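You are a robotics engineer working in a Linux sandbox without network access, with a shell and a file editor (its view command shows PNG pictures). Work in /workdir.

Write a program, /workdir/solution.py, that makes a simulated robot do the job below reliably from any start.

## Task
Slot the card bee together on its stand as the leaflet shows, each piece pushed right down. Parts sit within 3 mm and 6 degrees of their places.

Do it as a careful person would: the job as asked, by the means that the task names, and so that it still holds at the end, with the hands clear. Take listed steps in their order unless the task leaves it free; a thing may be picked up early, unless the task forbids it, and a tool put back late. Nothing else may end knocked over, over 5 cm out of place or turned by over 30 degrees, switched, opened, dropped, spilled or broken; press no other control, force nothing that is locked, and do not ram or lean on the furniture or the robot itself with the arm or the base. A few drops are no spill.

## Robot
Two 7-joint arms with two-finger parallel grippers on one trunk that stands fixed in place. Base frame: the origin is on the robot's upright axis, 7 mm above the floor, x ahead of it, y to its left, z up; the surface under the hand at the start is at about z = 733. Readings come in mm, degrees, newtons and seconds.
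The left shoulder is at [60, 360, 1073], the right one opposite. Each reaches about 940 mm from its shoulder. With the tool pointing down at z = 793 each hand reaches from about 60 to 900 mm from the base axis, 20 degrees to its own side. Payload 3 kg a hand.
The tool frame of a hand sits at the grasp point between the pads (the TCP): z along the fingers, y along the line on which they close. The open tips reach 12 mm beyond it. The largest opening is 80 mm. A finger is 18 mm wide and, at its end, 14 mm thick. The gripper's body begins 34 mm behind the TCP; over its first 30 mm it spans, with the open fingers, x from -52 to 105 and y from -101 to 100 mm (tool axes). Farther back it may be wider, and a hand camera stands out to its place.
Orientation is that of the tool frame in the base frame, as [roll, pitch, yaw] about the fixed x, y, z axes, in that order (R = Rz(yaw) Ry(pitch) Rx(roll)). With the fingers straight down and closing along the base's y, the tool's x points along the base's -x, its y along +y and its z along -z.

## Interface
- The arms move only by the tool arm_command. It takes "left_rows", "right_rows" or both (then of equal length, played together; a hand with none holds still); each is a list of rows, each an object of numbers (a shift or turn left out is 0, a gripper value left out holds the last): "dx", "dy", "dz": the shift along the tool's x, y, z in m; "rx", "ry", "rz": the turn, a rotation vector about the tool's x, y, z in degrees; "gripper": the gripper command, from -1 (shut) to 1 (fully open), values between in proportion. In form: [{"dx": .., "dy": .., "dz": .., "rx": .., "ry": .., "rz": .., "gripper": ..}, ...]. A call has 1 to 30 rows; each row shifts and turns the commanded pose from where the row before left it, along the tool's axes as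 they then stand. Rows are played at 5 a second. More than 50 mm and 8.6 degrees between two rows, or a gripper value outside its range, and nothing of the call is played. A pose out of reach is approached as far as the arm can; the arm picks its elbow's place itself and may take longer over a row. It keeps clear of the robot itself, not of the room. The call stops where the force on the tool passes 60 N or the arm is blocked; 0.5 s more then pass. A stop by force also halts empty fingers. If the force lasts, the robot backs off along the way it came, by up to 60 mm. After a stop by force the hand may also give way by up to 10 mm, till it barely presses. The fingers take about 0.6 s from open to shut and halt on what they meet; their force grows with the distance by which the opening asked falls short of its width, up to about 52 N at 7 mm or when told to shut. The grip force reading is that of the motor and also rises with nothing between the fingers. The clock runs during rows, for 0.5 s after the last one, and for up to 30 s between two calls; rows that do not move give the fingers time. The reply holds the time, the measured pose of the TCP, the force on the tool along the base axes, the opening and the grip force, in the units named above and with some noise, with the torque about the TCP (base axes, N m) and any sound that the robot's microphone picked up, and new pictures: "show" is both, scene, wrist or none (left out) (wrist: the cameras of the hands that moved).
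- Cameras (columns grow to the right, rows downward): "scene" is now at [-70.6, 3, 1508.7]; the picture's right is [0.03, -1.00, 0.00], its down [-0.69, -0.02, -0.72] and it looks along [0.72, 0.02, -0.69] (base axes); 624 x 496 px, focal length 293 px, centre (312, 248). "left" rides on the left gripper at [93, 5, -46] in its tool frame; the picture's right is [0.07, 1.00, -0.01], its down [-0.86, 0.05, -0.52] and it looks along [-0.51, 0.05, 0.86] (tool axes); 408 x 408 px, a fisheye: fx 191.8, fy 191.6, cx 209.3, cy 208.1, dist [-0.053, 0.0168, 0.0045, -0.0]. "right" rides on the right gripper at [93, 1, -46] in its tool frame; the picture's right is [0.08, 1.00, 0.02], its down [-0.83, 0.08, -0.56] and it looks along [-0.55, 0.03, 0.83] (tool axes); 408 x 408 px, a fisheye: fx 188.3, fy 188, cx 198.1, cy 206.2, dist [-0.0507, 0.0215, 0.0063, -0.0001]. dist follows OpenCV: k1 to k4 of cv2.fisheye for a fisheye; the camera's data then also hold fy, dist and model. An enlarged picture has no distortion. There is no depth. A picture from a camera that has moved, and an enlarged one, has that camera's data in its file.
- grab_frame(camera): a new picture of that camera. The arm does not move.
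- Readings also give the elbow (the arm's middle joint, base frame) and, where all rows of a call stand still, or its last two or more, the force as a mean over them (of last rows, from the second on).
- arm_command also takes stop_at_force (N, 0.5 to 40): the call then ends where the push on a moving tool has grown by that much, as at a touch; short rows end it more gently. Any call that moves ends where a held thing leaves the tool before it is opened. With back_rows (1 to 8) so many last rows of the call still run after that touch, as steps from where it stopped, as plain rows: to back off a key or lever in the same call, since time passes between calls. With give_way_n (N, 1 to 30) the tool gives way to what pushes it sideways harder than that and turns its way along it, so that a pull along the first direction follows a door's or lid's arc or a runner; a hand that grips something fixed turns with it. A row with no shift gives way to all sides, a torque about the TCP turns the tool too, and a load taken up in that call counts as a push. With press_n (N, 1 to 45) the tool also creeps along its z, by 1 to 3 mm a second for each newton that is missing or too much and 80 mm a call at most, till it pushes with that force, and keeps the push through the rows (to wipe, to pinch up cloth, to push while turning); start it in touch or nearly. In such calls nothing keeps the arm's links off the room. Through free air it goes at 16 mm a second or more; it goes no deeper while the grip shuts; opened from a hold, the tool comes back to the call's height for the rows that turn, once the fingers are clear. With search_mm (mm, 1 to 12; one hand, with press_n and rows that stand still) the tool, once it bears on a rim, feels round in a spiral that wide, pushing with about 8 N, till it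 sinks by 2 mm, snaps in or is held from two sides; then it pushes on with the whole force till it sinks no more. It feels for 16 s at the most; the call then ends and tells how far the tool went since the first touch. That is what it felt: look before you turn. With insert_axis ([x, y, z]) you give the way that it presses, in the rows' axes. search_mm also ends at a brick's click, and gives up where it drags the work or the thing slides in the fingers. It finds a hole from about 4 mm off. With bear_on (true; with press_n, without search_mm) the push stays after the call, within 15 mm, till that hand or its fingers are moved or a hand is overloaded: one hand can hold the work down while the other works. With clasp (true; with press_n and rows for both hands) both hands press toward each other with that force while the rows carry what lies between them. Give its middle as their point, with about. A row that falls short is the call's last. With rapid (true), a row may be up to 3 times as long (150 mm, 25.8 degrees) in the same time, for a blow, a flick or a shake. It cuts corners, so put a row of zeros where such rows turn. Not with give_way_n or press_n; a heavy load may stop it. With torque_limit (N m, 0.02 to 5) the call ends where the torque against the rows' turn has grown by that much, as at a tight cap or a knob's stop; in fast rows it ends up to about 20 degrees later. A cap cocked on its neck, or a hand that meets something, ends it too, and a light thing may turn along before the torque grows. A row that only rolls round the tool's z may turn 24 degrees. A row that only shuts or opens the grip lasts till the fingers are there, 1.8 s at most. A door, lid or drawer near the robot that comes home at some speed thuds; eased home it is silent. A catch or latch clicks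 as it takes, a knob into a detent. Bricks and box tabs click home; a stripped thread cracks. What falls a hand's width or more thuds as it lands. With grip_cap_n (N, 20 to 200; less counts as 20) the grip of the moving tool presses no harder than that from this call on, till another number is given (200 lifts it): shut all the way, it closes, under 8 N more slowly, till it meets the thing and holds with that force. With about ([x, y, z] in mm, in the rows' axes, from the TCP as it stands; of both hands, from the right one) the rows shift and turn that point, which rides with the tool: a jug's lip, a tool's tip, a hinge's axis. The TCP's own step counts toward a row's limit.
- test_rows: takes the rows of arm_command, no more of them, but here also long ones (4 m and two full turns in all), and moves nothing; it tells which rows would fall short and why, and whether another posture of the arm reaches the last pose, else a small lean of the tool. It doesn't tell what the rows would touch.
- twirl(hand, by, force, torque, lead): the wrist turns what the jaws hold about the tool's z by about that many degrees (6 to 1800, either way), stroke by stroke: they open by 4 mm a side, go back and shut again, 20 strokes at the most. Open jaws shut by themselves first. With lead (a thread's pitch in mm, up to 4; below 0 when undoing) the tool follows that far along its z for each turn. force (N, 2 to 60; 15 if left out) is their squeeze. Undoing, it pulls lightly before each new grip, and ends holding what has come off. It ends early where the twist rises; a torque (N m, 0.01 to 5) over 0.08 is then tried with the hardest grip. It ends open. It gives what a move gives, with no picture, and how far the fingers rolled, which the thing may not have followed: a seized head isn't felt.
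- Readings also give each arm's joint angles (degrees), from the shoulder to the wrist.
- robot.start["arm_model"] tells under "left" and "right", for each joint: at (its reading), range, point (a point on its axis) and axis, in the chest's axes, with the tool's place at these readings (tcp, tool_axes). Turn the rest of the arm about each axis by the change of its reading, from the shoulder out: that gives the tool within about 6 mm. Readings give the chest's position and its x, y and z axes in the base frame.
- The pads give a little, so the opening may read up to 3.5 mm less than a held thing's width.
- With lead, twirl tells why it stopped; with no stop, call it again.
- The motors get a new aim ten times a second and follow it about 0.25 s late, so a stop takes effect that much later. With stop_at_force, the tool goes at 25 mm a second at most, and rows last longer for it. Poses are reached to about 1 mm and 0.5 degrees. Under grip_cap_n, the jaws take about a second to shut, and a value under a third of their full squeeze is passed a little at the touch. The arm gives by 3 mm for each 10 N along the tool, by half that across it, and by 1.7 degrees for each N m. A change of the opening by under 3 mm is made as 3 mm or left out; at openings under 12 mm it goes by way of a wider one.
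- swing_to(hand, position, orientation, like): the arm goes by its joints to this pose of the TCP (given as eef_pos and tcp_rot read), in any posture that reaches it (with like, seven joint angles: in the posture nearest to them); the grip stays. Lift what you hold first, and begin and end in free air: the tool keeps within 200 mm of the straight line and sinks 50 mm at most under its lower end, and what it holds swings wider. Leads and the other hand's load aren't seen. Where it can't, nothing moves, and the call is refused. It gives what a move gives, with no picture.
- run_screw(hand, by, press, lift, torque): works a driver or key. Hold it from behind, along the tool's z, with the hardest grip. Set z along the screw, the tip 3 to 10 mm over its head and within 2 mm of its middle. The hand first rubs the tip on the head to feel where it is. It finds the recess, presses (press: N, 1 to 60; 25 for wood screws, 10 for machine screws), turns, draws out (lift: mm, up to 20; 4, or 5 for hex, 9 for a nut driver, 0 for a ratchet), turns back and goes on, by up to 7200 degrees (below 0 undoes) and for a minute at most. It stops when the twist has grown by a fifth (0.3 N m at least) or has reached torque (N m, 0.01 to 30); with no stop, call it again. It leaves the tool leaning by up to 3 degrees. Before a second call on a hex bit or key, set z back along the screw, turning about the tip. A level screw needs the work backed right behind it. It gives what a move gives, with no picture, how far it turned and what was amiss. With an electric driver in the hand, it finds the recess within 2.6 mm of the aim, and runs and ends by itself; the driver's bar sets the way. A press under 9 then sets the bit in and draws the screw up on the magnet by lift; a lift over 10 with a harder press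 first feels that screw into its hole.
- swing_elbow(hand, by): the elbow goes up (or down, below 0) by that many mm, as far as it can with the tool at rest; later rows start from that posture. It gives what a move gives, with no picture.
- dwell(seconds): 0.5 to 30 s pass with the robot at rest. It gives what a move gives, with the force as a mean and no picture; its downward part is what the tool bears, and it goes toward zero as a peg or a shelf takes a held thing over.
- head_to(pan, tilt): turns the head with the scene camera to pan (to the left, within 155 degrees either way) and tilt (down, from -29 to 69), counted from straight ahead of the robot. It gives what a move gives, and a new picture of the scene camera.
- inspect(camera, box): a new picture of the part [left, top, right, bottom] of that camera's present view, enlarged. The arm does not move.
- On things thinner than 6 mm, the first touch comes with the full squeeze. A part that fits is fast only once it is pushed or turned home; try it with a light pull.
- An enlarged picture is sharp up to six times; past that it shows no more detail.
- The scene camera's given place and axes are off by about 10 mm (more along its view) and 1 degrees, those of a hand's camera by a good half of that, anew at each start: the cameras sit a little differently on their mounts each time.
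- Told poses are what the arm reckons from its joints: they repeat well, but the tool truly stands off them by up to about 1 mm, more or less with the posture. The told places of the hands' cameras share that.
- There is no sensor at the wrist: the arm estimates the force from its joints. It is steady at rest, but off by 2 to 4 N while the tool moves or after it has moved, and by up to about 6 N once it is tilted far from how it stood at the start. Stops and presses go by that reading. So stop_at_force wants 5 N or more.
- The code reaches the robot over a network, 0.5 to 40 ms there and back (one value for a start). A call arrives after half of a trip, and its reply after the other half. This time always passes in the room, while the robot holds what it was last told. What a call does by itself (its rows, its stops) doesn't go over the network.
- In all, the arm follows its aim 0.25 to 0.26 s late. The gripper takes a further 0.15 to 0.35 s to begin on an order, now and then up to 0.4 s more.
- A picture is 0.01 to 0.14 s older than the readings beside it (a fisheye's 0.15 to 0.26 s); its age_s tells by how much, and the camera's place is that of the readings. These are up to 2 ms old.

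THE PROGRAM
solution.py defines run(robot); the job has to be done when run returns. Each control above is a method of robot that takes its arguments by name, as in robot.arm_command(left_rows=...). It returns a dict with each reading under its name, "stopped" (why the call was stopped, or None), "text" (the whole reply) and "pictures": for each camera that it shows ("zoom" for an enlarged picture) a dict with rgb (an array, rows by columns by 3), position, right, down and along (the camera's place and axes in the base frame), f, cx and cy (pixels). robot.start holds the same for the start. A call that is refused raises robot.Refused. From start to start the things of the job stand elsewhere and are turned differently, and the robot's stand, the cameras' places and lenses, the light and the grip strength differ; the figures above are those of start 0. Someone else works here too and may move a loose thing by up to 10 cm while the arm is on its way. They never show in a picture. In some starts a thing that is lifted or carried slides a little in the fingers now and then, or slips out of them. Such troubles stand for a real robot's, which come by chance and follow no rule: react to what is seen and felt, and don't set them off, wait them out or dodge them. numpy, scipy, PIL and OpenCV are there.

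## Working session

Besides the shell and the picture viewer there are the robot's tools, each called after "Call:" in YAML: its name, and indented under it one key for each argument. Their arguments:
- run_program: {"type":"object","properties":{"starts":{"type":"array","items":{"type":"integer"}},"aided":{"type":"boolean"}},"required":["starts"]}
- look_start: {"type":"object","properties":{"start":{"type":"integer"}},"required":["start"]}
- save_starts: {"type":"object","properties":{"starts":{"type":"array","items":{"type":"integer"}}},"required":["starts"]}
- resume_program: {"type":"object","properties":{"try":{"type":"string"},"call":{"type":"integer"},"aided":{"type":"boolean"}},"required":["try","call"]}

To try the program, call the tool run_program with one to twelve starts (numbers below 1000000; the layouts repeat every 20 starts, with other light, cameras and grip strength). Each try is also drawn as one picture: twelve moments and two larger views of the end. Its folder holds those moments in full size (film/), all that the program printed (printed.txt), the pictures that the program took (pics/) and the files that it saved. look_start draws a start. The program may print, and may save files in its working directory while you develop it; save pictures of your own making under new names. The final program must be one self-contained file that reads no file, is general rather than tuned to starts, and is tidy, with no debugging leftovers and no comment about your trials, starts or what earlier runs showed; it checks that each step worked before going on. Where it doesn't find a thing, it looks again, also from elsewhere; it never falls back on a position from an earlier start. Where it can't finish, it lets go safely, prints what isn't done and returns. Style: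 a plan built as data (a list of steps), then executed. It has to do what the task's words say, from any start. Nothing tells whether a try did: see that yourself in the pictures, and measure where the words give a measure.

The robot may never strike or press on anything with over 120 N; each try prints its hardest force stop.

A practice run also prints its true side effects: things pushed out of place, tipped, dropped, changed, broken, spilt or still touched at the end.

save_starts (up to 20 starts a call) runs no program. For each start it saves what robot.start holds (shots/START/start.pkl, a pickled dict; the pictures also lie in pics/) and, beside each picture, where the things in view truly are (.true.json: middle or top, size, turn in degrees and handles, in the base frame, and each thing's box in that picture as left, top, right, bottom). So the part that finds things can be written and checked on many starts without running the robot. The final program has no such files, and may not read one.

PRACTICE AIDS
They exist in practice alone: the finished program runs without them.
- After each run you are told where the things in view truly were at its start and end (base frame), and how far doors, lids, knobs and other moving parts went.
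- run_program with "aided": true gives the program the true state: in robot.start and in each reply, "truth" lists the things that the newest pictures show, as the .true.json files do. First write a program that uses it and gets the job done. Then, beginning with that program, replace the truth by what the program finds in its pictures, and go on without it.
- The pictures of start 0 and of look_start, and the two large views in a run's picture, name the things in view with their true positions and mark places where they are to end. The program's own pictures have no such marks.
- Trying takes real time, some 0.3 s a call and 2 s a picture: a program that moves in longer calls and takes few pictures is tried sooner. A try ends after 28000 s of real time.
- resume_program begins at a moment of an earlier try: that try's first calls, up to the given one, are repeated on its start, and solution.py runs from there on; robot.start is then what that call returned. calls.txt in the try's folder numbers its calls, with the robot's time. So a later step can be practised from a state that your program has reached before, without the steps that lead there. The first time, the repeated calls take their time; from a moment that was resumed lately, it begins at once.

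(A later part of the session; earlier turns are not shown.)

```bash
cd /workdir && head -c 29000 src/d_scene.py
```

```text
# ---------------------------------------------------------------------------- keeping track of the work

ON_TABLE = np.array([1, 1, 0, 0, 0, 0.5])
IN_PLANE = np.array([1, 0, 1, 0, 1.5, 0])
ANYHOW = np.array([1, 1, 1, 2.5, 2.5, 2.5])
PLAY = np.array([0.4, 0.4, 0.4, 1.0, 1.0, 2.0])
ARM_ERROR = np.array([0.7, 0.7, 0.7, 0, 0, 0])
MOUNT_ERROR = np.array([4, 4, 6, 0.4, 0.4, 0.4])
SEEN, SURE = 0.5, 0.7
PAD_GIVE = 0.9


def table_poses(xs, ys, headings):
    x, y, heading = np.array(list(itertools.product(xs, ys, headings)), float).T
    return poses_from(np.c_[x, y, np.zeros((len(x), 3)), heading])


def scatter(pose, ranges, count):
    """Poses spread evenly round a pose, by up to so much along and about its axes."""
    return pose @ poses_from(np.random.default_rng(1).uniform(-1, 1, (count, 6)) * ranges)


def fares(spots, toll):
    """The cost of going straight from each spot to each other one; `toll` prices each mm by its place."""
    return 20 + norm(spots[:, None] - spots) * toll(np.linspace(spots[:, None], spots[None], 16)).mean(axis=0)


class Workshop:
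    """The robot's cameras and its picture of where everything is."""

    def __init__(self, robot):
        self.robot = robot
        self.arm, self.helper = self.arms = Arm(robot, "left"), Arm(robot, "right")
        self.cameras = {owner: Camera() for owner in (*self.arms, None)}
        self.scene_lens = robot.start["pictures"]["scene"]
        self.size = Size()
        self.table = Frame(local=shift(z=738))
        self.slab = Part(SLAB, parent=self.table)
        self.rack, self.stand = (Part(shape, self.size, self.table) for shape in (RACK, STAND))
        self.pieces = [Part(shape, self.size, self.rack) for shape, *_ in STOCK]
        self.things, self.searched = [], []
        self.rack_home = None
        self.swerves = itertools.cycle((0, 25, -25, 12, -12))
        self.variety = np.random.default_rng(0)

    def with_things(self, parts):
        return self.things + [part for part in parts if part not in self.things]

    def others(self, part):
        return [thing for thing in self.things if not thing.rides_on(part)]

    def riders(self, part):
        return [thing for thing in self.things if thing.rides_on(part)]

    @property
    def held(self):
        return next((piece for piece in self.pieces if piece.parent is self.arm.tool), None)

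    @property
    def bay(self):
        """The working arm's free place on the table: the left corner, or for the right arm the middle."""
        along = -150 if self.arm.side > 0 else self.slab.inside((400, 100, 0))[1]
        return self.slab.outside((140 if self.arm.side > 0 else 90, along, 0))

    # -- looking

    def look(self, arm, target, radius):
        """An enlarged picture of what lies within `radius` of the target; without an arm, from the head."""
        if arm and arm.swaying:
            arm.play([{}])
        lens = arm.lens if arm else self.scene_lens
        pose = (arm.tool.pose @ arm.camera_in_tool if arm else camera_pose(lens)) @ self.cameras[arm].mount.local
        local = moved(np.linalg.inv(pose), target)
        extent = np.array(lens["rgb"].shape[1::-1])
        half = extent * np.clip(lens["f"] * np.arctan(radius / norm(local)) / extent[1], 1 / 12, 0.3)
        centre = np.clip(pixels_of(lens, local), half, extent - half)
        box = np.rint(np.r_[centre - half, centre + half]).astype(int).tolist()
        picture = self.robot.inspect(camera=arm.name if arm else "scene", box=box)["pictures"]["zoom"]
        hands = [part for one in self.arms for part in one.parts if one is not arm or part.shape is FINGER]
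        return View(picture, self.cameras[arm], hands, self.things, self.table_spots())

    def table_spots(self):
        spots = (self.table.pose @ table_poses(range(250, 850, 10), range(-600, 800, 10), [0]))[:, :3, 3]
        return spots[self.inland(spots) > 10]

    def travel(self, arm, pose):
        """Takes a hand to a pose, over the top of everything."""
        height = max(self.table.place[2] + 235, min(arm.tool.place[2], pose[2, 3]))
        up, over = (shift(z=max(0, height - end[2, 3])) @ end for end in (arm.tool.pose, pose))
        if arm.move(up, over):
            arm.straighten(over)
        if norm(arm.tool.place - over[:3, 3]) > 25:
            raise Trouble(f"the {arm.name} arm did not get to its aim")
        arm.go(over, pose)

    def park(self, arm):
        """Takes a hand out of the way; one that may hold something stays over the table."""
        laden = arm is self.arm and arm.opening < 60
        pose = pointing_down(self.bay + 235 * UP if laden else (500, 620 * arm.side, 1000), 180)
        if np.abs(step_between(arm.tool.pose, pose)).max() > 10:
            self.travel(arm, pose)

    def park_both(self):
        self.park(self.helper)
        self.park(self.arm)

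    def touch_down(self, pose):
        """Lowers the finger tips gently through a pose; returns how far above it they met something, or None."""
        self.travel(self.arm, pose @ shift(z=-100))
        self.arm.go(pose @ shift(z=-30), shift(z=10) @ pose, pace=15)
        untouched = self.arm.move(shift(z=-9) @ pose, pace=1.2, stop_at_force=6)
        return None if untouched else self.arm.tool.place[2] - pose[2, 3]

    def lookout(self, arm, target, heading, distance, slope=1.4, lean=0):
        """The tool pose from which the hand's camera looks down on the target from `heading`."""
        eye = target + distance * unit(towards(heading) + slope * UP)
        return pointing_down(eye, heading) @ turn("y", lean) @ shift(*-arm.camera_in_tool[:3, 3])

    def look_from(self, arm, target, heading, distance, radius):
        self.travel(arm, self.lookout(arm, target, heading, distance))
        return self.look(arm, target, radius)

    def look_round(self, target, radius):
        """Views of a place from the head, and from two sides by the nearer hand."""
        arm = self.helper if self.held else min(self.arms, key=lambda arm: arm.distance_to(target))
        headings = [heading for heading in range(60, 301, 10) if arm.reaches(self.lookout(arm, target, heading, 320))]
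        views, middle = [self.look(None, target, radius)], 180 + next(self.swerves)
        for wish in (middle + 40 * arm.side, middle - 40 * arm.side)[:len(headings)]:
            views.append(self.look_from(arm, target, min(headings, key=lambda one: abs(one - wish)), 320, radius))
        self.park(arm)
        return views

    # -- fitting

    def fit(self, parts, views, free, reach, tries=200):
        fit(list(itertools.product(parts, views)), free, self.with_things(parts), reach, tries)

    def belief(self, part, views):
        """From 0 to 1: how well the views bear out the part's edges and colours, and if a loose piece can rest so."""
        things = self.with_things([part])
        belief = agreement(part, views, things) * min(1.0, colour_share(part, views, things) / 0.75)
        if part in self.pieces and part.parent is self.table and (part.shape is not BODY or part.pose[2, 2] < 0.9):
            gap = self.clearance(part.skin, [np.eye(4)], self.others(part) + [self.slab])[0]
            belief *= np.interp(gap, (-7, -2.5, 4, 10), (0.3, 1, 1, 0.7))
        return belief

    def try_poses(self, part, views, poses, spread, tries=400):
        """Fits the part from each pose and keeps the best result; returns the belief in it."""
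        results = []
        for pose in poses:
            part.put(pose, part.parent)
            self.fit([part], views, {part: np.multiply(spread, 0.6)}, 1.5 * max(spread[:3]), tries)
            results.append((self.belief(part, views), part.local))
        belief, part.local = max(results, key=lambda result: result[0])
        return belief

    def evidence_for(self, part, views):
        return [Evidence(view, part, self.others(part) + [self.slab] * (part in self.pieces)) for view in views]

    def find(self, part, views, guesses, spread, count=3):
        """Puts the part at the pose near the guesses that the views bear out best; returns the belief in it."""
        return self.try_poses(part, views, search(part, self.evidence_for(part, views), guesses, spread, count), spread)

    def find_turn(self, piece, views, spread):
        """Tries a disc every way round in its plane, since only its slots and its flat tell."""
        angles = range(0, 360, 15) if piece.shape in (LARGE_DISC, YELLOW_DISC, SMALL_DISC) else (0, -12, 12)
        self.try_poses(piece, views, [piece.pose @ turn("y", angle) for angle in angles], spread + (0, 0, 0, 0, 5, 0), 40)
        return self.try_poses(piece, views, [piece.pose], spread)

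    # -- the first survey

    def sight_pads(self, arm):
        """Learns how a hand's camera sits from its pictures of the finger pads."""
        mount, sights, results = self.cameras[arm].mount, [], []
        for opening, aims in ((12, [0]), (80, [-45, 45])):
            arm.grip(opening)
            arm.play([{}])
            pads = [Part(PAD, local=finger.pose) for finger in arm.parts[:2]]
            for aim in moved(arm.tool.pose, [(4, y, 0) for y in aims]):
                view = self.look(arm, aim, 27)
                view.hands = pads
                sights += [(pad, view) for pad in pads if norm(pad.middle - aim) < 27]
        for guess in itertools.product((-5, 5), range(-14, 15, 4), (-14, 0, 14)):
            mount.local = shift(*guess)
            for share in (0.7, 0.3):
                fit(sights, {mount: share * MOUNT_ERROR}, [], 12 * share, 100)
            results.append((np.mean([agreement(pad, [view], []) for pad, view in sights]), mount.local))
        merit, mount.local = max(results, key=lambda result: result[0])
        DEBUG('pads', arm.name, step_between(np.eye(4), mount.local), sorted(round(r[0], 2) for r in results)[::-1][:24:3])
        if merit < 0.35:
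            raise Trouble(f"the {arm.name} hand's camera does not make out its fingers")
        return sights

    def spot_rack_and_stand(self):
        """Finds both roughly, in one wide picture of the table."""
        view = self.look(None, moved(self.table.pose, (620, -40, 0)), 480)
        for part, headings in ((self.rack, range(-140, -39, 10)), (self.stand, range(-170, 0, 20))):
            guesses = self.table.pose @ table_poses(range(420, 880, 15), range(-520, 520, 15), headings)
            part.put(search(part, self.evidence_for(part, [view]), guesses, 10 * ON_TABLE, 1)[0], self.table)
            if colour_share(part, [view], self.things) < 0.4:
                raise Trouble(f"the {part.shape.name} was not found")
            self.things.append(part)
        if self.stand.pose[1, 0] > 0:  # the stand is the same from both ends; the tail goes right, as in the leaflet
            self.stand.local = self.stand.local @ turn("z", 180)
        return view

    def measure_stand(self, views):
        """Fits the stand, and with it the table's height and the size of the kit."""
        guesses = scatter(self.stand.pose, (50, 40, 16, 0, 0, 15), 20000)
        evidence = [Evidence(view, self.stand, []) for view in views]
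        pose = search(self.stand, evidence, guesses, (4, 4, 4, 0, 0, 3), 1)[0]
        self.table.local = shift(z=pose[2, 3])
        self.stand.put(pose, self.table)
        for share in (1.0, 0.3):
            self.fit([self.stand], views, {self.stand: 3 * share * ON_TABLE, self.table: (0, 0, 4 * share, 0, 0, 0),
                                           self.size: 0.05 * share, **{view.stance: 2 * ARM_ERROR for view in views}},
                     12 * share, 2000)
        if self.belief(self.stand, views) < SEEN:
            raise Trouble("the stand was not found")

    def align_scene_camera(self, wide, views, spotted):
        """Learns how the scene camera sits from the rack and the stand, which the hands have measured."""
        mount = self.cameras[None].mount
        error = (self.rack.place + self.stand.place) / 2 - spotted
        mount.local = mount.local @ shift(*error @ wide.pose[:3, :3])
        self.fit([self.rack, self.stand], [wide], {mount: (6, 6, 25, 0, 0, 1.2)}, 30, 3000)
        self.fit([self.rack, self.stand], views, {mount: (10, 10, 10, 0.6, 0.6, 0.6)}, 10, 300)

    def find_standing(self, piece, views):
        """Fits a piece that stands upright in or beside its holder; returns the belief in it."""
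        shape, x, y, _, across = STOCK[self.pieces.index(piece)]
        foot = shape.skin[shape.skin[:, 2] < shape.low[2] + 1].mean(axis=0)
        holder = self.rack.pose @ shift(*np.multiply((x, y, 8), self.size.value)) @ turn("z", 90 * across)
        guesses = holder @ table_poses((-7, 7), (-13, -8, 0, 8, 13), (-9, 9)) @ shift(*-foot * self.size.value)
        self.try_poses(piece, views, guesses, (6, 4, 0.5, 1, 1, 8), 200)
        return self.try_poses(piece, views, [piece.pose], (2.5, 2.5, 0.5, 2, 1, 4))

    def find_table_edge(self, view, ends, inward, slides, turns=(0,)):
        """Slides the table's outline till the line between `ends` lies where the top first gives way."""
        steps = np.array([[*np.multiply(inward, slide), 0, 0, angle] for slide in slides for angle in turns])
        poses, line = self.slab.pose @ poses_from(steps), np.linspace(*ends, 40)
        inner, outer = (swept(poses, line + np.multiply(inward, offset)) for offset in (3, -3))
        seen = view.shows(outer.reshape(-1, 3), self.things + view.hands).reshape(len(poses), -1)
        inner, outer = view.pixels(inner), view.pixels(outer)
        change = norm(np.log((sample(view.image, inner) + 1) / (sample(view.image, outer) + 1)))
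        merit = (np.minimum(change, 0.12) * seen * (view.colour_at(TABLE, inner) > 0.2)).sum(1) / (seen.sum(1) + 4)
        plain = merit > 0.75 * merit.max()
        depth = steps[:, :3] @ inward
        self.slab.put(poses[np.argmax(merit * (depth > depth[plain].max() - 6))], self.table)

    def find_table(self, front_view, side_view):
        self.slab.local = np.eye(4)
        self.find_table_edge(front_view, ((0, -250, 0), (0, 250, 0)), (1, 0, 0), range(150, 480, 2),
                             np.arange(-15, 15, 0.25))
        self.find_table_edge(side_view, ((20, 0, 0), (600, 0, 0)), (0, -1, 0), range(-1000, -400, 2))

    def fit_all(self, sights, hand_views, height_spread):
        """Fits the things, their size and the cameras' mounts together."""
        for view in hand_views:
            view.stance.local = np.eye(4)
        fit(sights, {self.table: (0, 0, height_spread, 0, 0, 0), self.size: 0.01,
                     **{thing: (1, 1, 1, 1, 0.5, 1) if thing in self.pieces else ON_TABLE for thing in self.things},
                     **{camera.mount: MOUNT_ERROR / 2 for camera in self.cameras.values()},
                     **{view.stance: ARM_ERROR for view in hand_views}}, self.things, 4, 1)

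    def feel_table(self):
        """Measures the table's height by a light touch near the rack."""
        spots = self.table_spots()
        spots = spots[(self.inland(spots) > 50) & (self.off_work(spots) > 130) & (self.arm.distance_to(spots) > 350)]
        if len(spots):
            height = self.touch_down(pressing(spots[np.argmin(norm(spots - self.rack.outside((-80, -120, 0))))], 180, 0))
            DEBUG('felt', height)
            if height is not None:
                self.table.local = shift(z=height + PAD_GIVE) @ self.table.local

    def survey(self):
        """Finds the table, the rack, the stand and the pieces, and learns how the cameras sit."""
        left, right = self.arms
        self.things, self.size.value, swerve = [], 1.0, next(self.swerves)
        self.cameras = {owner: Camera() for owner in self.cameras}
        self.slab.local = shift(390, 600)
        self.park_both()
        self.scene_lens = self.robot.head_to(pan=0, tilt=48)["pictures"]["scene"]
        wide = self.spot_rack_and_stand()
        spotted = (self.rack.place + self.stand.place) / 2
        rack_aim, stand_aim = self.rack.place + 30 * UP, self.stand.place + 15 * UP
        scene_views = [self.look(None, rack_aim, 170), self.look(None, stand_aim, 100)]
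        table_views = [self.look(None, moved(self.table.pose, aim), 260) for aim in ((320, 0, 0), (560, 720, 0))]
        pad_sights = self.sight_pads(left) + self.sight_pads(right)
        rack_views = [self.look_from(left, rack_aim, 145 + swerve / 2, 350, 210)]
        self.park(left)
        rack_views.append(self.look_from(right, rack_aim, 220 + swerve / 2, 350, 210))
        stand_views = [self.look_from(right, stand_aim, heading + swerve, 310, 115) for heading in (170, 255)]

        self.measure_stand(stand_views)
        self.find(self.rack, rack_views, scatter(self.rack.pose, (60, 60, 0, 0, 0, 60), 20000), 6 * ON_TABLE, 2)
        self.fit([self.rack], rack_views, {self.rack: 2 * ON_TABLE, self.size: 0.01,
                                           **{view.stance: 2 * ARM_ERROR for view in rack_views}}, 6, 500)
        self.align_scene_camera(wide, scene_views, spotted)
        rack_views.append(scene_views[0])
        for piece in self.pieces:
            if self.find_standing(piece, rack_views) > SEEN:
                self.things.append(piece)
        stock = self.things[2:]
        hand_views = rack_views[:2] + stand_views
        sights = [*pad_sights, *itertools.product([self.rack, self.stand], hand_views + scene_views),
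                  *itertools.product(stock, rack_views)]
        self.fit_all(sights, hand_views, 2)
        self.find_table(*table_views)
        self.feel_table()
        self.fit_all(sights, hand_views, 0)
        DEBUG('survey', [round(self.belief(t, rack_views), 2) for t in self.things], views=table_views, extra=[self.slab])
        sights = [(self.rack, view) for view in rack_views] + [(self.stand, view) for view in stand_views + scene_views[1:]]
        if min(self.belief(part, [view]) for part, view in sights) < 0.45:
            raise Trouble("the views of the rack and the stand do not agree")
        self.things = [thing for thing in self.things if thing not in stock or self.belief(thing, rack_views) > SEEN]
        self.rack_home = self.rack.local[:3, 3]

    # -- finding things again

    def lose(self, piece):
        piece.put(piece.pose, self.table)
        self.things.remove(piece)

    def refind(self, base):
        """Finds the rack or the stand again, and checks which pieces are still in place on it."""
        riders, radius = self.riders(base), norm(base.shape.high) + 35
        view = self.look(None, base.place + 30 * UP, radius + 110)
        self.fit(riders, [view], {base: 4 * ON_TABLE}, 12, 600)
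        if self.belief(base, [view]) < SURE:
            guesses = scatter(base.pose, (140, 140, 0, 0, 0, 60), 20000)
            poses = search(base, self.evidence_for(base, [view]), guesses, 8 * ON_TABLE, 2)
            self.try_poses(base, [view], [base.pose, *poses], 8 * ON_TABLE)
        views = self.look_round(base.place + 40 * UP, radius)
        self.fit(riders, views, {base: 3 * ON_TABLE, **{view.stance: 2 * ARM_ERROR for view in views}}, 8, 600)
        if self.belief(base, views) < SEEN:
            raise Trouble(f"the {base.shape.name} was not found again")
        pieces = [piece for piece in riders if piece is not base]
        if pieces:
            self.fit(pieces, views, {piece: PLAY for piece in pieces}, 2, 1)
        for piece in pieces:
            if self.belief(piece, views) < SURE and self.riders(piece) == [piece]:
                self.fit([piece], views, {piece: 3 * PLAY}, 6, 400)
        DEBUG('refind', base.shape.name, base.place, [round(self.belief(t, views), 2) for t in riders], views=views)
        for piece in [piece for piece in pieces if self.belief(piece, views) < (0.4 if base is self.stand else 0.62)]:
            self.lose(piece)
        return views

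    def whereabouts(self, piece, views):
        """The places within reach where a lost piece may be, the likeliest first."""
        grid = moved(self.table.pose, np.moveaxis(np.mgrid[200:900:8, -800:900:8, 3:160:8], 0, -1))
        traces = traces_in(self.evidence_for(piece, views), grid)
        odds = gaussian_filter(traces, (1.5, 1.5, 0.7)) - gaussian_filter(traces, (6, 6, 0.7))
        odds *= (self.inland(grid) > 0) & (np.minimum(*(arm.distance_to(grid) for arm in self.arms)) < REACH + 20)
        odds *= (grid[..., 2] < self.table.place[2] + 80) | (self.off_bee(grid) < 10)
        odds /= 1 + norm((grid - piece.middle)[..., :2]) / 300
        for place in self.searched:
            odds[norm(grid - place) < 50] /= 2
        while odds.max() > 0:
            place = grid[np.unravel_index(np.argmax(odds), odds.shape)]
            DEBUG('odds', place, round(odds.max(), 3))
            yield place
            odds[norm(grid - place) < 70] = 0

    def pin_down(self, piece, views, place):
        """Fits a piece that is somewhere about a place, however it lies; returns the belief in it."""
        radius, evidence = piece.shape.radius, self.evidence_for(piece, views)
        grid = scatter(shift(*place), (radius, radius, 50, 0, 0, 0), 60000)[:, :3, 3]
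        weights = traces_in(evidence, grid) ** 2 + 1e-12
        middles = [scatter(shift(*np.average(grid, 0, weights)), (span, span, 8, 0, 0, 0), 12000) for span in (6, radius / 2)]
        spun, turned = scatter(np.eye(4), (0, 0, 0, 0, 0, 180), 3000), scatter(np.eye(4), (0, 0, 0, 150, 150, 150), 18000)
        turns = np.vstack([turned[::2], spun @ turn("x", 90), spun @ turn("x", -90), turned[1::2]])
        anyhow = np.vstack([np.vstack(middles) @ turns, np.vstack(middles) @ turns[::-1]])
        sunk = scatter(shift(z=-40), (10, 10, 40, 0, 0, 0), 5000) @ scatter(piece.pose, (0, 0, 0, 12, 12, 12), 5000)
        guesses = np.vstack([sunk, anyhow @ shift(*-piece.shape.middle * self.size.value)])
        if self.find(piece, views, guesses, 4 * ANYHOW, 5) < SURE:
            self.try_poses(piece, views, [piece.pose, *shortlist(piece, evidence, guesses, 30)], 6 * ANYHOW, 200)
        return self.find_turn(piece, views, 2 * ANYHOW)

    def lay_flat(self, piece):
        """Puts the model of a piece flat on the table."""
        level = about(piece.middle, turn_onto(piece.upper_normal, UP))
        piece.put(shift(z=self.table.place[2] + CARD / 2 - piece.middle[2]) @ level @ piece.pose, self.table)

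    def seek(self, piece, views):
        """Looks for a lost piece: by its colour in the views given, then closely at the likeliest places."""
        last = piece.local
        for place in itertools.islice(self.whereabouts(piece, views), 3):
            close = self.look_round(place, piece.shape.radius + 55)
            self.fit(self.things, close, {view.stance: 2 * ARM_ERROR for view in close}, 5)
            belief = self.pin_down(piece, close, place)
            DEBUG('seek', piece.shape.name, place, piece.middle, piece.upper_normal.round(2).tolist(), belief, views=close, extra=[piece])
            if belief > 0.6:
                piece.put(piece.pose, self.table if self.off_rack(piece.middle) > 0 else self.rack)
                if piece.skin[:, 2].max() < self.table.place[2] + 7.5:
                    self.lay_flat(piece)
                self.things.append(piece)
                return
            piece.local = last
            self.searched.append(place)

    def take_stock(self):
        """Finds everything again, since a mishap may have moved any of it."""
        self.park_both()
        if self.held:
            self.refind(self.stand)
            return
        self.arm.grip(80)
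        self.park(self.arm)
        views = self.refind(self.stand) + self.refind(self.rack)
        for piece in self.pieces:
            if piece.parent is self.table and piece in self.things:
                self.lose(piece)
        lost = [piece for piece in self.pieces if piece not in self.things]
        if lost:
            views += [self.look(None, moved(self.table.pose, (560, y, 0)), 340) for y in (400, -250)]
            views.append(self.look(self.arm, moved(self.table.pose, (480, 580, 0)), 400))
        for piece in lost:
            self.seek(piece, views)

    # -- room to move

    def clearance(self, points, poses, things, enough=12.0):
        """For each pose, the least distance from the things to the points when these are carried there."""
        least, points = np.full(len(poses), float(enough)), swept(poses, points)
        low, high = points.min(axis=(0, 1)), points.max(axis=(0, 1))
        for thing in things:
            if norm(np.clip(thing.middle, low, high) - thing.middle) > 1.2 * thing.shape.radius + enough:
                continue
            local = thing.inside(points)
            near = ((local > thing.shape.low - enough) & (local < thing.shape.high + enough)).all(axis=-1)
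            np.minimum.at(least, np.nonzero(near)[0], thing.shape.distance(local[near]) * thing.size.value)
        return least

    def hand_clearance(self, poses, opening, things):
        first, second, palm = hand_parts(np.eye(4), opening)
        return np.minimum(self.clearance(np.vstack([first.skin, second.skin])[::2], poses, things),
                          self.clearance(palm.skin, poses, things + [self.slab], 16) - 4)

    def is_clear(self, poses, load, things, needed):
        """At which of the tool poses the hand and the points of its load keep far enough from the things."""
        return ((self.clearance(load, poses, things) > needed)
                & (self.hand_clearance(poses, 2 * CARD, things) > np.maximum(needed - 1.5, 0)))

    def way_through(self, stops, load, things, toll, room):
        """The cheapest clear way from the first tool pose to the last by way of some others, or None.

        `load` holds points that go with the tool, `toll` prices the places that they pass, and
        `room` tells for each distance from the start how far they have to keep from the things."""
        stops = [stops[0], *filter(self.arm.reaches, stops[1:-1]), stops[-1]]

        def is_clear(poses):
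            return self.is_clear(poses, load, things, room(norm((np.array(poses) - stops[0])[:, :3, 3])))

        turns = np.array([self.arm.wrist_turn(pose) for pose in stops])
        costs = fares(swept(stops, load).mean(axis=1), toll) + np.abs(turns[:, None] - turns) / 4
        costs[:, ~is_clear(stops)] = 0
        passed = set()
        for _ in range(120):
            before = dijkstra(costs, indices=0, return_predecessors=True)[1]
            way = [len(stops) - 1]
            while way[0] > 0:
                way.insert(0, before[way[0]])
            if way[0] < 0:
                return None
            for first, last in itertools.pairwise(way):
                if (first, last) in passed or is_clear(self.arm.poses_between(stops[first], stops[last], 7, 4)).all():
                    passed.add((first, last))
                else:
                    costs[first, last] = 0
                    break
            else:
                return [stops[index] for index in way]
        return None

    def off_rack(self, points):
        """How far outside the rack's board the points lie, seen from above."""
        return outward(np.abs(self.rack.inside(points)[..., :2]) - BOARD.high[:2]) * self.size.value

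    def off_bee(self, points):
        """How far outside the room taken by the stand and the bee the points lie, seen from above."""
        return outward(np.abs(self.stand.inside(points)[..., :2]) - (103, 45)) * self.size.value

    def off_work(self, points):
        return np.minimum(self.off_rack(points), self.off_bee(points))

    def inland(self, points):
        """How far inside the table's front and left edges the points lie."""
        return (self.slab.inside(points)[..., :2] * (1, -1)).min(axis=-1)
```

```bash
cd /workdir && tail -c +29001 src/d_scene.py; head -c 26000 src/e_handling.py
```

```text
# ---------------------------------------------------------------------------- handling the pieces

# Where the finger tips go on each kind of piece: beside its middle line, and above the end of its slot.
Grip = namedtuple("Grip", "beside above")
GRIPS = {BODY: Grip((-12,), 10), LARGE_DISC: Grip((0,), 28.5), YELLOW_DISC: Grip((-15, 15), 18),
         SMALL_DISC: Grip((-14, 14), 13), FEELERS: Grip((-17, 17), 31), WING: Grip((0,), 50)}
PICK_OPENING, RELEASE_OPENING, WIDE_OPENING, PUSH_OPENINGS = 12.0, 7.5, 24.0, (26.0, 6.0)
SKEW = 20.0
SKIM, HOVER = -0.8, -1.8


def planar(vectors):
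    """Vectors seen from above, as complex numbers."""
    return vectors[..., 0] + 1j * vectors[..., 1]


def spatial(number):
    return np.array([number.real, number.imag, 0.0])


# A way to guide a lying piece by its rim: the tool pose just clear of it, the one that bears on it, and the opening.
Cradle = namedtuple("Cradle", "clear bearing opening")


class Cradles:
    """The ways to set both open finger tips against the rim of a lying piece, without squeezing it."""

    def __init__(self, piece):
        self.piece = piece
        axes = np.exp(1j * np.radians(np.arange(0, 180, 6)))[:, None]
        lanes, half = np.arange(-piece.shape.radius - 20, piece.shape.radius + 20), FINGER.high[0]
        rim = piece.outside(piece.shape.edges.points[piece.shape.edges.colours == RIM])
        rim = (planar(rim - piece.middle) / axes)[:, None]
        across = np.where(np.abs(rim.real - lanes[:, None]) < half, rim.imag, np.nan)
        sides = np.array([np.fmin.reduce(across, axis=-1), np.fmax.reduce(across, axis=-1)])
        ahead, behind = (np.arctan((np.roll(sides, -step, axis=-1) - sides) / step) for step in (4, -4))
        normals = np.exp(0.5j * (ahead + behind)) * np.reshape((1j, -1j), (2, 1, 1))
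        usable = ((np.abs(ahead - behind) < 0.6).all(axis=0) & (np.abs(normals.sum(axis=0)) > 0.9)
                  & (np.abs(sides[1] - sides[0] - 46) < 32))
        self.normals = (normals * axes)[:, usable]
        self.contacts = ((lanes + half * np.clip(5 * normals.real, -1, 1) + 1j * sides) * axes)[:, usable]
        self.spots = ((lanes + 1j * sides.mean(axis=0)) * axes)[usable]
        self.headings = np.broadcast_to(np.angle(axes, deg=True), usable.shape)[usable]
        self.openings = (sides[1] - sides[0])[usable]

    def suiting(self, twist, exact):
        """Those that guide the piece along a twist, the best first.

        The body can also go top first with the tips behind its tab, and any way, though not exactly,
        with its neck loose between them."""
        piece, up = self.piece, self.piece.pose[:3, 2]
        travel = planar(moved(twist, piece.middle))
        force, moment = travel / abs(travel), twist[1, 0] / abs(travel) * (0.6 * piece.shape.radius) ** 2
        if piece.shape is BODY and abs(np.angle(force / planar(up), deg=True)) < 15 and abs(moment) < 16:
            behind = pressing(piece.outside((-14, 0, BODY.low[2])) - FINGER.high[0] * up, heading_of(up), 0)
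            yield Cradle(shift(*-5 * up) @ behind, behind, 16)
        if piece.shape is BODY and not exact:
            loose = pressing(piece.outside((-62, 0, 0)), heading_of(up) + 90, 0)
            yield Cradle(loose, loose, 38 * piece.size.value + 4.5)
        yield from self.forked(force, moment)

    def forked(self, force, moment):
        """The tips form a V that gives this force and moment with little friction."""
        moments = moment + np.reshape((-1, 1), (2, 1, 1)) * (0.4 * abs(moment) + 6)
        span = self.contacts[1] - self.contacts[0]
        second = span / np.abs(span) * (np.linspace(-1.2, 1.2, 25)[:, None]
                                        + 1j * (moments - (self.contacts[0].conj() * force).imag) / np.abs(span))
        slants = np.abs(np.angle([(force - second) / self.normals[0], second / self.normals[1]], deg=True))
        slants = slants.max(axis=0).min(axis=1).max(axis=0)
        order = np.argsort(slants + 10 * np.abs(np.abs(self.normals.sum(axis=0)) - 1.3) + 200 / self.openings)
        for index in order[slants[order] < 26][:60:6]:
            pose = pressing(self.piece.middle + spatial(self.spots[index]), self.headings[index], 0)
            yield Cradle(shift(*-7 * unit(spatial(self.normals[:, index].sum()))) @ pose, pose, self.openings[index])


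class Handler(Workshop):
    """Gets a piece into the fingers, however it stands or lies, and carries it."""

    def holding(self):
        return 0.8 < self.arm.opening < 4.4

    # -- a piece that stands

    def holds_on(self, piece, leans=(0, -25, 25, -50, 50)):
        """The ways to hold a piece for slotting it in, as tool poses in its frame."""
        grip = GRIPS[piece.shape]
        return [shift(*np.multiply((x, 0, grip.above), self.size.value)) @ turn("y", lean) @ pointing_down(TIP * UP, flip)
                for x in grip.beside for lean in leans for flip in (0, 180)]

    def merit_of(self, piece, pose, opening):
        """How well the hand gets to this pose at the piece; minus infinity if it does not."""
        if hand_tilt(pose) > 55 or not self.arm.reaches(pose):
            return -np.inf
        room = self.hand_clearance([pose @ shift(z=-back) for back in (0, 12, 30, 60)], opening, self.others(piece)).min()
        if room < 0:
            return -np.inf
        return (min(room, 3) - hand_tilt(pose) / 6 - abs(self.arm.wrist_turn(pose)) / 200
                - self.arm.distance_to(pose[:3, 3]) / 100)

    def best_hold(self, piece, seats):
        """The hold that suits both where the piece stands and one of the seats, or None."""
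        if piece.upper_normal[2] > 0.5:
            return None
        options = []
        for hold in self.holds_on(piece):
            merit = self.merit_of(piece, piece.pose @ hold, PICK_OPENING - 2)
            if merit > -np.inf:
                options.append((merit + max(self.merit_of(piece, seat @ hold, RELEASE_OPENING) for seat in seats), hold))
        merit, hold = max(options, key=lambda option: option[0], default=(-np.inf, None))
        return hold if merit > -np.inf else None

    def look_aslant(self, piece, pose):
        """A view of the piece's face from beside and above a tool pose at it."""
        sides = [shift(z=100) @ pose @ shift(y=side) for side in (-90, 90)]
        aside = min(sides, key=lambda side: self.arm.distance_to(side[:3, 3]) - 5 * side[2, 3])
        if norm((self.arm.tool.pose - pose)[:2, 3]) < 30:
            self.arm.go(shift(z=100) @ pose, aside)
        else:
            self.travel(self.arm, aside)
        return self.look(self.arm, piece.middle, 110)

    def take(self, piece, hold, opening=PICK_OPENING):
        """Grips a standing piece by its faces, well centred so that nothing is jolted."""
        arm, name = self.arm, piece.shape.name
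        arm.grip(opening)
        views = [self.look_aslant(piece, piece.pose @ hold)]
        before = piece.pose  # DEBUG
        base = next(base for base in (self.rack, self.stand, piece) if piece.rides_on(base))
        self.fit(self.riders(base), views, {base: 2.5 * ON_TABLE}, 8, 400)
        self.fit([piece], views, {piece: (1, 1, 0.5, 2, 1, 2)}, 5, 400)
        if self.belief(piece, views) < 0.6:
            DEBUG('take0', name, step_between(before, piece.pose), self.belief(piece, views), views=views)
            raise Trouble(f"the {name} is not where it was")
        arm.go(piece.pose @ hold @ shift(z=-70), piece.pose @ hold @ shift(z=-34), pace=25)
        arm.settle(piece.pose @ hold @ shift(z=-32), (1, 0.6, 3))
        views.append(self.look(arm, piece.middle + 10 * UP, 55))
        middle = piece.pose  # DEBUG
        self.fit(self.riders(base), views, {base: (1.5, 1.5, 0.4, 0, 0, 0.75), views[0].stance: 2 * ARM_ERROR}, 5, 400)
        self.fit([piece], views, {piece: (0.5, 1, 0.5, 1, 0.5, 1.5), views[0].stance: ARM_ERROR}, 4, 600)
        DEBUG('take', name, step_between(before, middle), step_between(middle, piece.pose), views[0].stance.place, [round(self.belief(piece, [v]), 2) for v in views], round(hand_tilt(piece.pose @ hold)), views=views)
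        if self.belief(piece, views[1:]) < 0.6:
            raise Trouble(f"the {name} is not where it was")
        if not arm.move(piece.pose @ hold @ shift(z=-26), piece.pose @ hold, pace=5, stop_at_force=8):
            raise Trouble(f"the fingers met something at the {name}")
        arm.settle(piece.pose @ hold, (1.0, 0.25, 1.0))
        self.close_on(piece)

    def close_on(self, piece):
        arm, opening = self.arm, self.arm.opening
        piece.put(piece.pose, arm.tool)
        arm.grip(0, grip_cap_n=60)
        if arm.opening > CARD + 1.4:  # a piece that is gripped askew needs room to swing
            arm.move(shift(z=12) @ arm.tool.pose, pace=3)
        if not self.holding():
            DEBUG('grip', arm.opening)
            arm.grip(opening)
            self.lose(piece)
            raise Trouble(f"the {piece.shape.name} is not alone between the fingers")
        normal = piece.local[:3, 1]
        piece.local = turn_onto(normal, (0, np.sign(normal[1]), 0)) @ piece.local
        piece.local[1, 3] = 0

    def carry(self, piece, end):
        """Takes the held piece to the tool pose `end`: clear of everything, low and over bare table where it can."""
        arm = self.arm
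        start = shift(z=22) @ arm.tool.pose
        places = [start[:3, 3]]
        for heading in hand_heading(start) + np.arange(0, 360, 45):
            line = start[:3, 3] + np.outer(np.arange(10, 400, 10), towards(heading))
            places.append(line[np.argmax(self.off_work(line) > 45)])
        places += [self.rack.outside((BOARD.high + 50) * (x, y, 0)) for x in (-1, 1) for y in (-1, 1)]
        beside = [self.stand.outside(towards(heading) * (195, 125, 0)) for heading in range(0, 360, 45)]
        lifts = [shift(*place[:2] - start[:2, 3], lift) @ start for place in places for lift in (0, 25, 50, 85)]
        turned = [shift(*place[:2] - end[:2, 3], height - end[2, 3]) @ end for place in places[1:] + beside
                  for height in (start[2, 3], start[2, 3] + 85, end[2, 3])]

        def toll(spots):
            return (1 + (spots[..., 2] - self.table.place[2]) / 50 + 9 * (self.inland(spots) < 90)
                    + 8 * (self.off_work(spots) < 25))

        way = self.way_through(lifts + turned + [end], moved(np.linalg.inv(arm.tool.pose), piece.skin[::2]),
                               self.others(piece) + [self.slab] + self.helper.parts[:3], toll,
                               lambda distance: np.minimum(1.5 + distance / 20, 7))
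        DEBUG('route', way and [(pose[:3, 3] - self.table.place).round().tolist() for pose in way])
        if way is None:
            high = self.table.place[2] + 260
            way = [start, *(shift(z=high - pose[2, 3]) @ pose for pose in (start, end)), end]
        arm.go(start, pace=6)
        arm.go(*way[1:], pace=22, twist=6)

    # -- a piece that lies

    def stroke(self, way, opening, depth, pace=5.0, widen=0.0):
        """Lowers the finger tips till they touch, aims `depth` below the touch, and follows the way."""
        arm = self.arm
        arm.grip(opening)
        height = self.touch_down(way[0])
        level = shift(z=0 if height is None else height - depth)
        for first, last in itertools.pairwise(way):
            if not arm.move(level @ first, level @ last, pace=pace, twist=pace / 2, stop_at_force=15 + 20 * (depth > 0)):
                break
        DEBUG('stroke', arm.name, way[0][:3, 3], round(hand_heading(way[0])), round(hand_tilt(way[0])), round(opening), height and round(height, 1), step_between(level @ way[-1], arm.tool.pose)[:3], arm.force)
        arm.grip(min(opening + widen, 80))
        arm.move(shift(z=depth + 5) @ arm.tool.pose, pace=1.5)
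        arm.go(arm.tool.pose @ shift(z=-100), pace=20)

    def sight_lying(self, piece):
        """Measures a piece that lies on the table near the hand."""
        near_bee = self.off_bee(piece.middle) < 160
        self.arm.go(shift(z=120 * near_bee) @ self.arm.tool.pose,
                    pointing_down(piece.middle + (115 + 120 * near_bee) * UP, hand_heading(self.arm.tool.pose)))
        view = self.look(self.arm, piece.middle, piece.shape.radius + 45)
        before = piece.pose  # DEBUG
        if self.try_poses(piece, [view], [piece.pose], 4 * IN_PLANE) < 0.85:
            self.find(piece, [view], scatter(piece.pose, (40, 0, 40, 0, 180, 0), 10000), 4 * IN_PLANE)
            self.find_turn(piece, [view], 2 * IN_PLANE)
        DEBUG('lying', step_between(before, piece.pose)[::2], round(self.belief(piece, [view]), 2), views=[view], extra=[self.slab])
        if self.belief(piece, [view]) < SEEN:
            raise Trouble(f"the {piece.shape.name} did not slide along")
        return view

    def push(self, piece, motions, exact=False):
        """Pushes a lying piece along an arc, by the first of the motions for which there is a cradle and room."""
        cradles, others = Cradles(piece), self.others(piece)
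        for motion in motions:
            twist = logm(motion).real
            length = norm(moved(twist, piece.middle))
            arc = expm(np.linspace(0, twist, 4 * int(max(length / 60, abs(twist[1, 0]) * 6) + 1) + 1))
            inland, room = self.inland(swept(arc, [piece.middle])), self.clearance(piece.skin[::2], arc, others)
            if (length < 0.5 or inland.min() < min(inland[0], inland[-1], 45) - 1
                    or (room < np.minimum(room[0] - 0.5 + np.linspace(0, length / 20, len(arc)), 8)).any()):
                continue
            for (clear, bearing, opening), flip in itertools.product(cradles.suiting(twist, exact), (0, 180)):
                way = [clear, *arc @ bearing, motion @ clear] @ turn("z", flip)
                if (all(map(self.arm.reaches, way)) and self.hand_clearance(way[:1], opening, [piece])[0] > 1.2
                        and self.hand_clearance(way, opening, others).min() > 2.5
                        and self.hand_clearance(way[-1:], opening + 16, others)[0] > 2.5):
                    DEBUG('push', piece.shape.name, piece.middle, moved(motion, piece.middle), round(np.degrees(twist[1, 0])))
                    self.stroke([way[0], *way[1::4], way[-1]], opening, SKIM, widen=16)
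                    piece.put(motion @ piece.pose, self.table)
                    return self.sight_lying(piece)
        return None

    def legs_towards(self, piece, goal):
        """Motions of a lying piece that bring it nearer to a pose, by way of bare table; the best first."""
        def toll(spots):
            return (1 + np.interp(self.off_work(spots), (0, 40, piece.shape.radius + 50), (60, 4, 0))
                    + np.interp(self.inland(spots), (0, 45, 90), (60, 4, 0))
                    + np.interp(self.arm.distance_to(spots), (320, 385, REACH - 100, REACH), (30, 0, 0, 10)))

        spots = np.array([piece.middle, moved(goal, piece.shape.middle * self.size.value)] + [
            piece.middle + length * towards(heading) for length in (45, 100, 170, 260) for heading in range(0, 360, 12)])
        costs = fares(spots, toll)
        left = dijkstra(costs, indices=1)
        swing = wrapped(heading_of(goal[:, 2]) - heading_of(piece.pose[:, 2]))
        legs = [(left[index] + 2 * abs(wrapped(swing - part)), index, part) for index in range(1, len(spots))
                for part in {np.clip(swing, -100, 100), swing / 2, 0, -35, 35}
                if norm(spots[index] - spots[0]) < 300 and (index == 1 or self.inland(spots[index]) > 45)]
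        for rest, index, part in sorted(legs, key=lambda leg: leg[0] + 0.7 * costs[0, leg[1]] + self.variety.uniform(0, 25)):
            if rest < left[0] + 2 * abs(swing) + 100:
                yield shift(*(spots[index] - spots[0])[:2]) @ about(piece.middle, turn("z", part))

    def pass_on(self, piece):
        """Pushes a lying piece to the working arm's free place; False if it was not moved."""
        for leg in range(12):
            way = (self.bay - piece.middle)[:2]
            if norm(way) < 70 or not self.push(piece, self.legs_towards(piece, shift(*way) @ piece.pose)):
                break
        return leg > 0

    def brink_grip(self, piece):
        """The level tool pose for taking a piece at the front or the left edge, and that edge."""
        margin = max(piece.shape.high[0], -piece.shape.low[0]) + 35
        options = []
        for inward, along, heading in (((1, 0, 0), (0, -1, 0), -SKEW), ((0, -1, 0), (1, 0, 0), SKEW - 90)):
            spot = np.multiply(along, margin) + CARD / 2 * UP
            pose = self.slab.pose @ pointing_down(spot, heading - 90) @ turn("x", 90) @ shift(z=-TIP - 7.5)
            edge = (np.multiply(along, margin - 25), np.multiply(along, margin + 110)), inward
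            options.append((abs(self.arm.distance_to(pose[:3, 3]) - 400), pose, edge))
        for _, pose, edge in sorted(options, key=lambda option: option[0]):
            if self.arm.could_follow([one @ shift(z=-45) for one in self.raising(pose, 70)[::-1]] + [pose]):
                return np.linalg.inv(self.slab.pose) @ pose, edge
        raise Trouble("the table's edge is out of reach")

    @staticmethod
    def raising(pose, length):
        """Tool poses that raise a lying piece like a lid, about a line `length` ahead of the level hand."""
        ahead, hinge = pose[:3, 2], moved(pose, (0, 0, length))
        axis = unit(np.cross(UP, ahead))
        return [shift(*(60 * ahead + 10 * UP) * angle / 90) @ about(hinge, poses_from([0, 0, 0, *angle * axis])) @ pose
                for angle in range(0, 91, 18)]

    def sight_edge(self, ends, inward):
        view = self.look_from(self.arm, self.slab.outside(np.mean(ends, axis=0)), 180 if inward[1] else 90, 280, 150)
        before = self.slab.pose  # DEBUG
        self.find_table_edge(view, ends, inward, np.arange(-40, 40, 1.0), np.arange(-2, 2.1, 0.5))
        self.fit([self.slab], [view], {self.slab: 2 * ON_TABLE}, 5)
        DEBUG('edge', inward, step_between(before, self.slab.pose), views=[view], extra=[self.slab])

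    def push_to_brink(self, piece):
        """Pushes a lying piece till its top juts over the table's edge; returns the hold there, or None."""
        level, edge = self.brink_grip(piece)
        self.sight_edge(*edge)
        holds = [hold for hold in self.holds_on(piece, [0]) if (piece.pose @ hold)[2, 1] * level[2, 1] > 0]

        def short_of_brink(hold, distance):
            return self.slab.pose @ level @ shift(z=distance) @ np.linalg.inv(hold)

        hold = max(holds, key=lambda hold: self.inland(moved(short_of_brink(hold, 0), piece.shape.middle)))
        for _ in range(18):
            pose = piece.pose @ hold
            miss = step_between(self.slab.pose @ level, pose)
            gap = -self.inland(moved(pose, [(-9, 0, TIP), (9, 0, TIP)])).max()
            DEBUG('miss', miss[::2], round(gap, 1))
            if abs(miss[4]) < 11 + miss[2] / 15 and abs(miss[0]) < 25 and miss[2] < 110:
                if 2 < gap < 7:
                    return hold
                aim = pose @ shift(z=gap - 4.5 + 10 * (gap < -25))
                view = self.push(piece, [aim @ turn("y", -share * miss[4]) @ np.linalg.inv(pose) for share in (1, 0.5, 0)],
                                 exact=gap < 2)
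                if view:
                    self.fit([self.slab], [view], {self.slab: ON_TABLE}, 3)
                    continue
            if not self.push(piece, self.legs_towards(piece, short_of_brink(hold, 75))):
                break
        return None

    def take_at_brink(self, piece):
        """Takes a lying piece by its faces at the table's edge. The right arm only passes it on to the left."""
        arm = self.arm
        if arm.side < 0:
            return self.pass_on(piece)
        hold = self.push_to_brink(piece)
        if hold is None:
            return False
        pose = shift(z=1) @ piece.pose @ hold
        arc = self.raising(pose, hold[2, 3] - piece.shape.low[2] * self.size.value)
        arm.grip(WIDE_OPENING)
        self.travel(arm, arc[-1] @ shift(z=-45))
        arm.go(*(one @ shift(z=-45) for one in arc[::-1]), twist=6)
        arm.settle(pose @ shift(z=-40), (1, 1, 2))
        arm.move(pose, pace=5, stop_at_force=10)
        self.close_on(piece)
        arm.go(*(shift(z=4) @ one for one in arc), pace=12, twist=6)
        arm.raise_elbow()
        return True

    # -- a piece that leans or is lodged

    def slides_of(self, piece):
        """Straight slides towards the bare table, the better ones first: the way, its shifts, and the gain at each."""
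        base = self.rack if self.off_rack(piece.middle) < self.off_bee(piece.middle) else self.stand
        slides, skin = [], piece.skin[::3]
        for heading in heading_of(base.pose[:, 0]) + np.arange(0, 360, 15):
            shifts = np.array([shift(*length * towards(heading)) for length in range(0, 150, 6)])
            room, middles = self.clearance(skin, shifts, self.others(piece)), swept(shifts, [piece.middle])[:, 0]
            gains = np.minimum(self.off_work(swept(shifts, skin)), 50).mean(axis=1) - np.arange(len(shifts))
            free = (room > min(-2.5, room[0] - 1)) & (self.inland(middles) > 45)
            slides.append((towards(heading), shifts, (gains - gains[0]) * np.cumprod(free)))
        slides.sort(key=lambda slide: -slide[2].max() * self.variety.uniform(0.8, 1))
        return [slide for slide in slides[:10] if slide[2].max() > max(3, slides[0][2].max() / 3)]

    def slide_from(self, piece, spots, shifts, gains, opening, depth, overlap=0):
        """Makes a slide with the finger tips on the first of the spots at which the hand has room for it."""
        def has_room(poses, things):
            return (self.hand_clearance(poses, opening, things + [self.slab]) > 1.2) & [*map(self.arm.reaches, poses)]

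        for lean in (12 * (depth > 0), -20, 20, -42, 42):
            poses = np.array([pressing(spot, heading_of(shifts[1, :, 3]) + swing, lean)
                              for swing in (0, 180, 30, -150, -30, 150, 90, -90) for spot in spots])
            for pose in poses[has_room(poses, self.others(piece) + [piece] * (depth < 0))][:6]:
                met = self.hand_clearance(shifts[:6] @ shift(z=overlap) @ pose, opening, [piece]) < 0.3
                way = shifts @ shifts[np.argmax(met)] @ pose
                gained = gains * np.cumprod(has_room([pose @ shift(z=-25), *way], self.others(piece)))[1:] * met.any()
                if gained.max() > max(3, gains.max() / 3):
                    DEBUG('slide', piece.shape.name, depth, overlap, lean, round(gained.max()), shifts[np.argmax(gained), :2, 3])
                    self.stroke([pose, way[np.argmax(gained)]], opening, depth, 4)
                    piece.put(shifts[np.argmax(gained)] @ piece.pose, self.table)
                    return True
        return False

    def shove_clear(self, piece):
        """Pushes a piece by its rim off what it lies on or against, with the tips as far down as there is room."""
        middle_plane, slides = piece.outside(piece.shape.skin * (1, 0, 1)), self.slides_of(piece)
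        for sink, opening in itertools.product((16, 10, 6, 3, 0), PUSH_OPENINGS):
            for way, shifts, gains in slides:
                lane = middle_plane[np.abs((middle_plane - piece.middle) @ np.cross(UP, way)) < 10]
                rear = lane[lane @ way < (lane @ way).min() + 3].mean(axis=0)
                spots = [rear - back * way + aside * np.cross(UP, way) - sink * UP
                         for back, aside in ((14, 0), (22, 0), (7, 0), (14, -7), (14, 7))]
                if self.slide_from(piece, spots, shifts, gains, opening, HOVER, sink / 3):
                    return True
        return False

    def drag_clear(self, piece):
        """Draws a piece a short way by a light press on its face, where its rim is out of reach."""
        faces = piece.shape.faces
        inner = (faces.normals @ piece.pose[2, :3] > 0.6) & (piece.shape.solids[0].flat_distance(faces.points) < -4)
        spots = piece.outside(faces.points[inner])
        spots = spots[np.argsort(norm(spots - piece.middle) + 4 * spots[:, 2])][::len(spots) // 8 + 1]
        return inner.any() and any(self.slide_from(piece, spots, shifts[:6], gains[:6], min(PUSH_OPENINGS), 3)
                                   for _, shifts, gains in self.slides_of(piece)[:4])

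    def pinches_on(self, piece):
        """Ways to pinch whatever part of a piece is uppermost, as tool poses."""
        normal, skin = piece.upper_normal, piece.skin
        level = unit(np.cross(normal, UP))
        plane = np.eye(4)
        plane[:3] = np.c_[level, normal, np.cross(level, normal), piece.middle]
        slant = 90 - angle_between(normal, UP)
        for lean, across in itertools.product((0, -25, 25), (0, -10, 10, -20, 20, -40, 40)):
            lane = plane @ turn("y", lean) @ shift(x=across)
            points = moved(np.linalg.inv(lane), skin)
            top = points[np.abs(points[:, 0]) < 3, 2].max(initial=-999)
            if (piece.distance(moved(lane, [(x, 0, top - 7) for x in (-3, 0, 3)])) < 0).sum() >= 2:
                for mismatch, flip in itertools.product({min(slant, limit) for limit in (0, 12, 25)}, (0, 180)):
                    yield lane @ shift(z=top - 6) @ turn("x", -mismatch) @ pointing_down((TIP - 7) * UP, flip)

    def fish_out(self, piece):
        """Pinches a piece that cannot be used as it stands, and lays it on the bare table."""
        options = [(self.merit_of(piece, pose, 18) - norm((pose[:3, 3] - piece.middle)[:2]) / 30
                    - 20 * abs(pose[:3, 2] @ piece.upper_normal), pose) for pose in self.pinches_on(piece)]
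        merit, pose = max(options, key=lambda option: option[0], default=(-np.inf, None))
        if merit == -np.inf:
            return False
        self.take(piece, np.linalg.inv(piece.pose) @ pose, 18)
        self.lay_down(piece)
        return True

    def lay_down(self, piece):
        """Lays the held piece on the ar
```

```bash
cd /workdir && tail -c +26001 src/e_handling.py
```

```text
m's free place, tipping it away from the edges."""
        arm = self.arm
        pose = pointing_down(self.bay, 225) @ turn("x", -25)
        lowest = moved(pose @ piece.local, piece.shape.skin * self.size.value)[:, 2].min()
        pose = shift(z=max(self.table.place[2] - lowest + 2, 25)) @ pose
        self.carry(piece, shift(z=20) @ pose)
        arm.move(pose, pace=4, stop_at_force=8)
        arm.grip(70)
        self.lose(piece)
        arm.rise(60, pace=15)

    def retrieve(self, piece):
        """Brings a piece that cannot be taken as it is a stage further, in the best way for which there is room."""
        flat = piece.skin[:, 2].max() < self.table.place[2] + 2 * CARD
        try:
            for action in (self.take_at_brink if flat else self.fish_out, self.shove_clear, self.drag_clear):
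                for self.arm, self.helper in (self.arms, self.arms[::-1]):
                    self.park_both()
                    if action(piece):
                        return
        finally:
            self.arm, self.helper = self.arms
        raise Trouble(f"there is no room for the fingers at the {piece.shape.name}")

    def fetch(self, piece, seats):
        """Gets the piece into the fingers so that it can be put into one of the seats."""
        for _ in range(8):
            if piece not in self.things:
                raise Trouble(f"the {piece.shape.name} was not found")
            hold = self.best_hold(piece, seats)
            if hold is None:
                self.retrieve(piece)
            else:
                self.take(piece, hold)
            if self.held:
                return
            self.take_stock()
        raise Trouble(f"the {piece.shape.name} does not come free")
```

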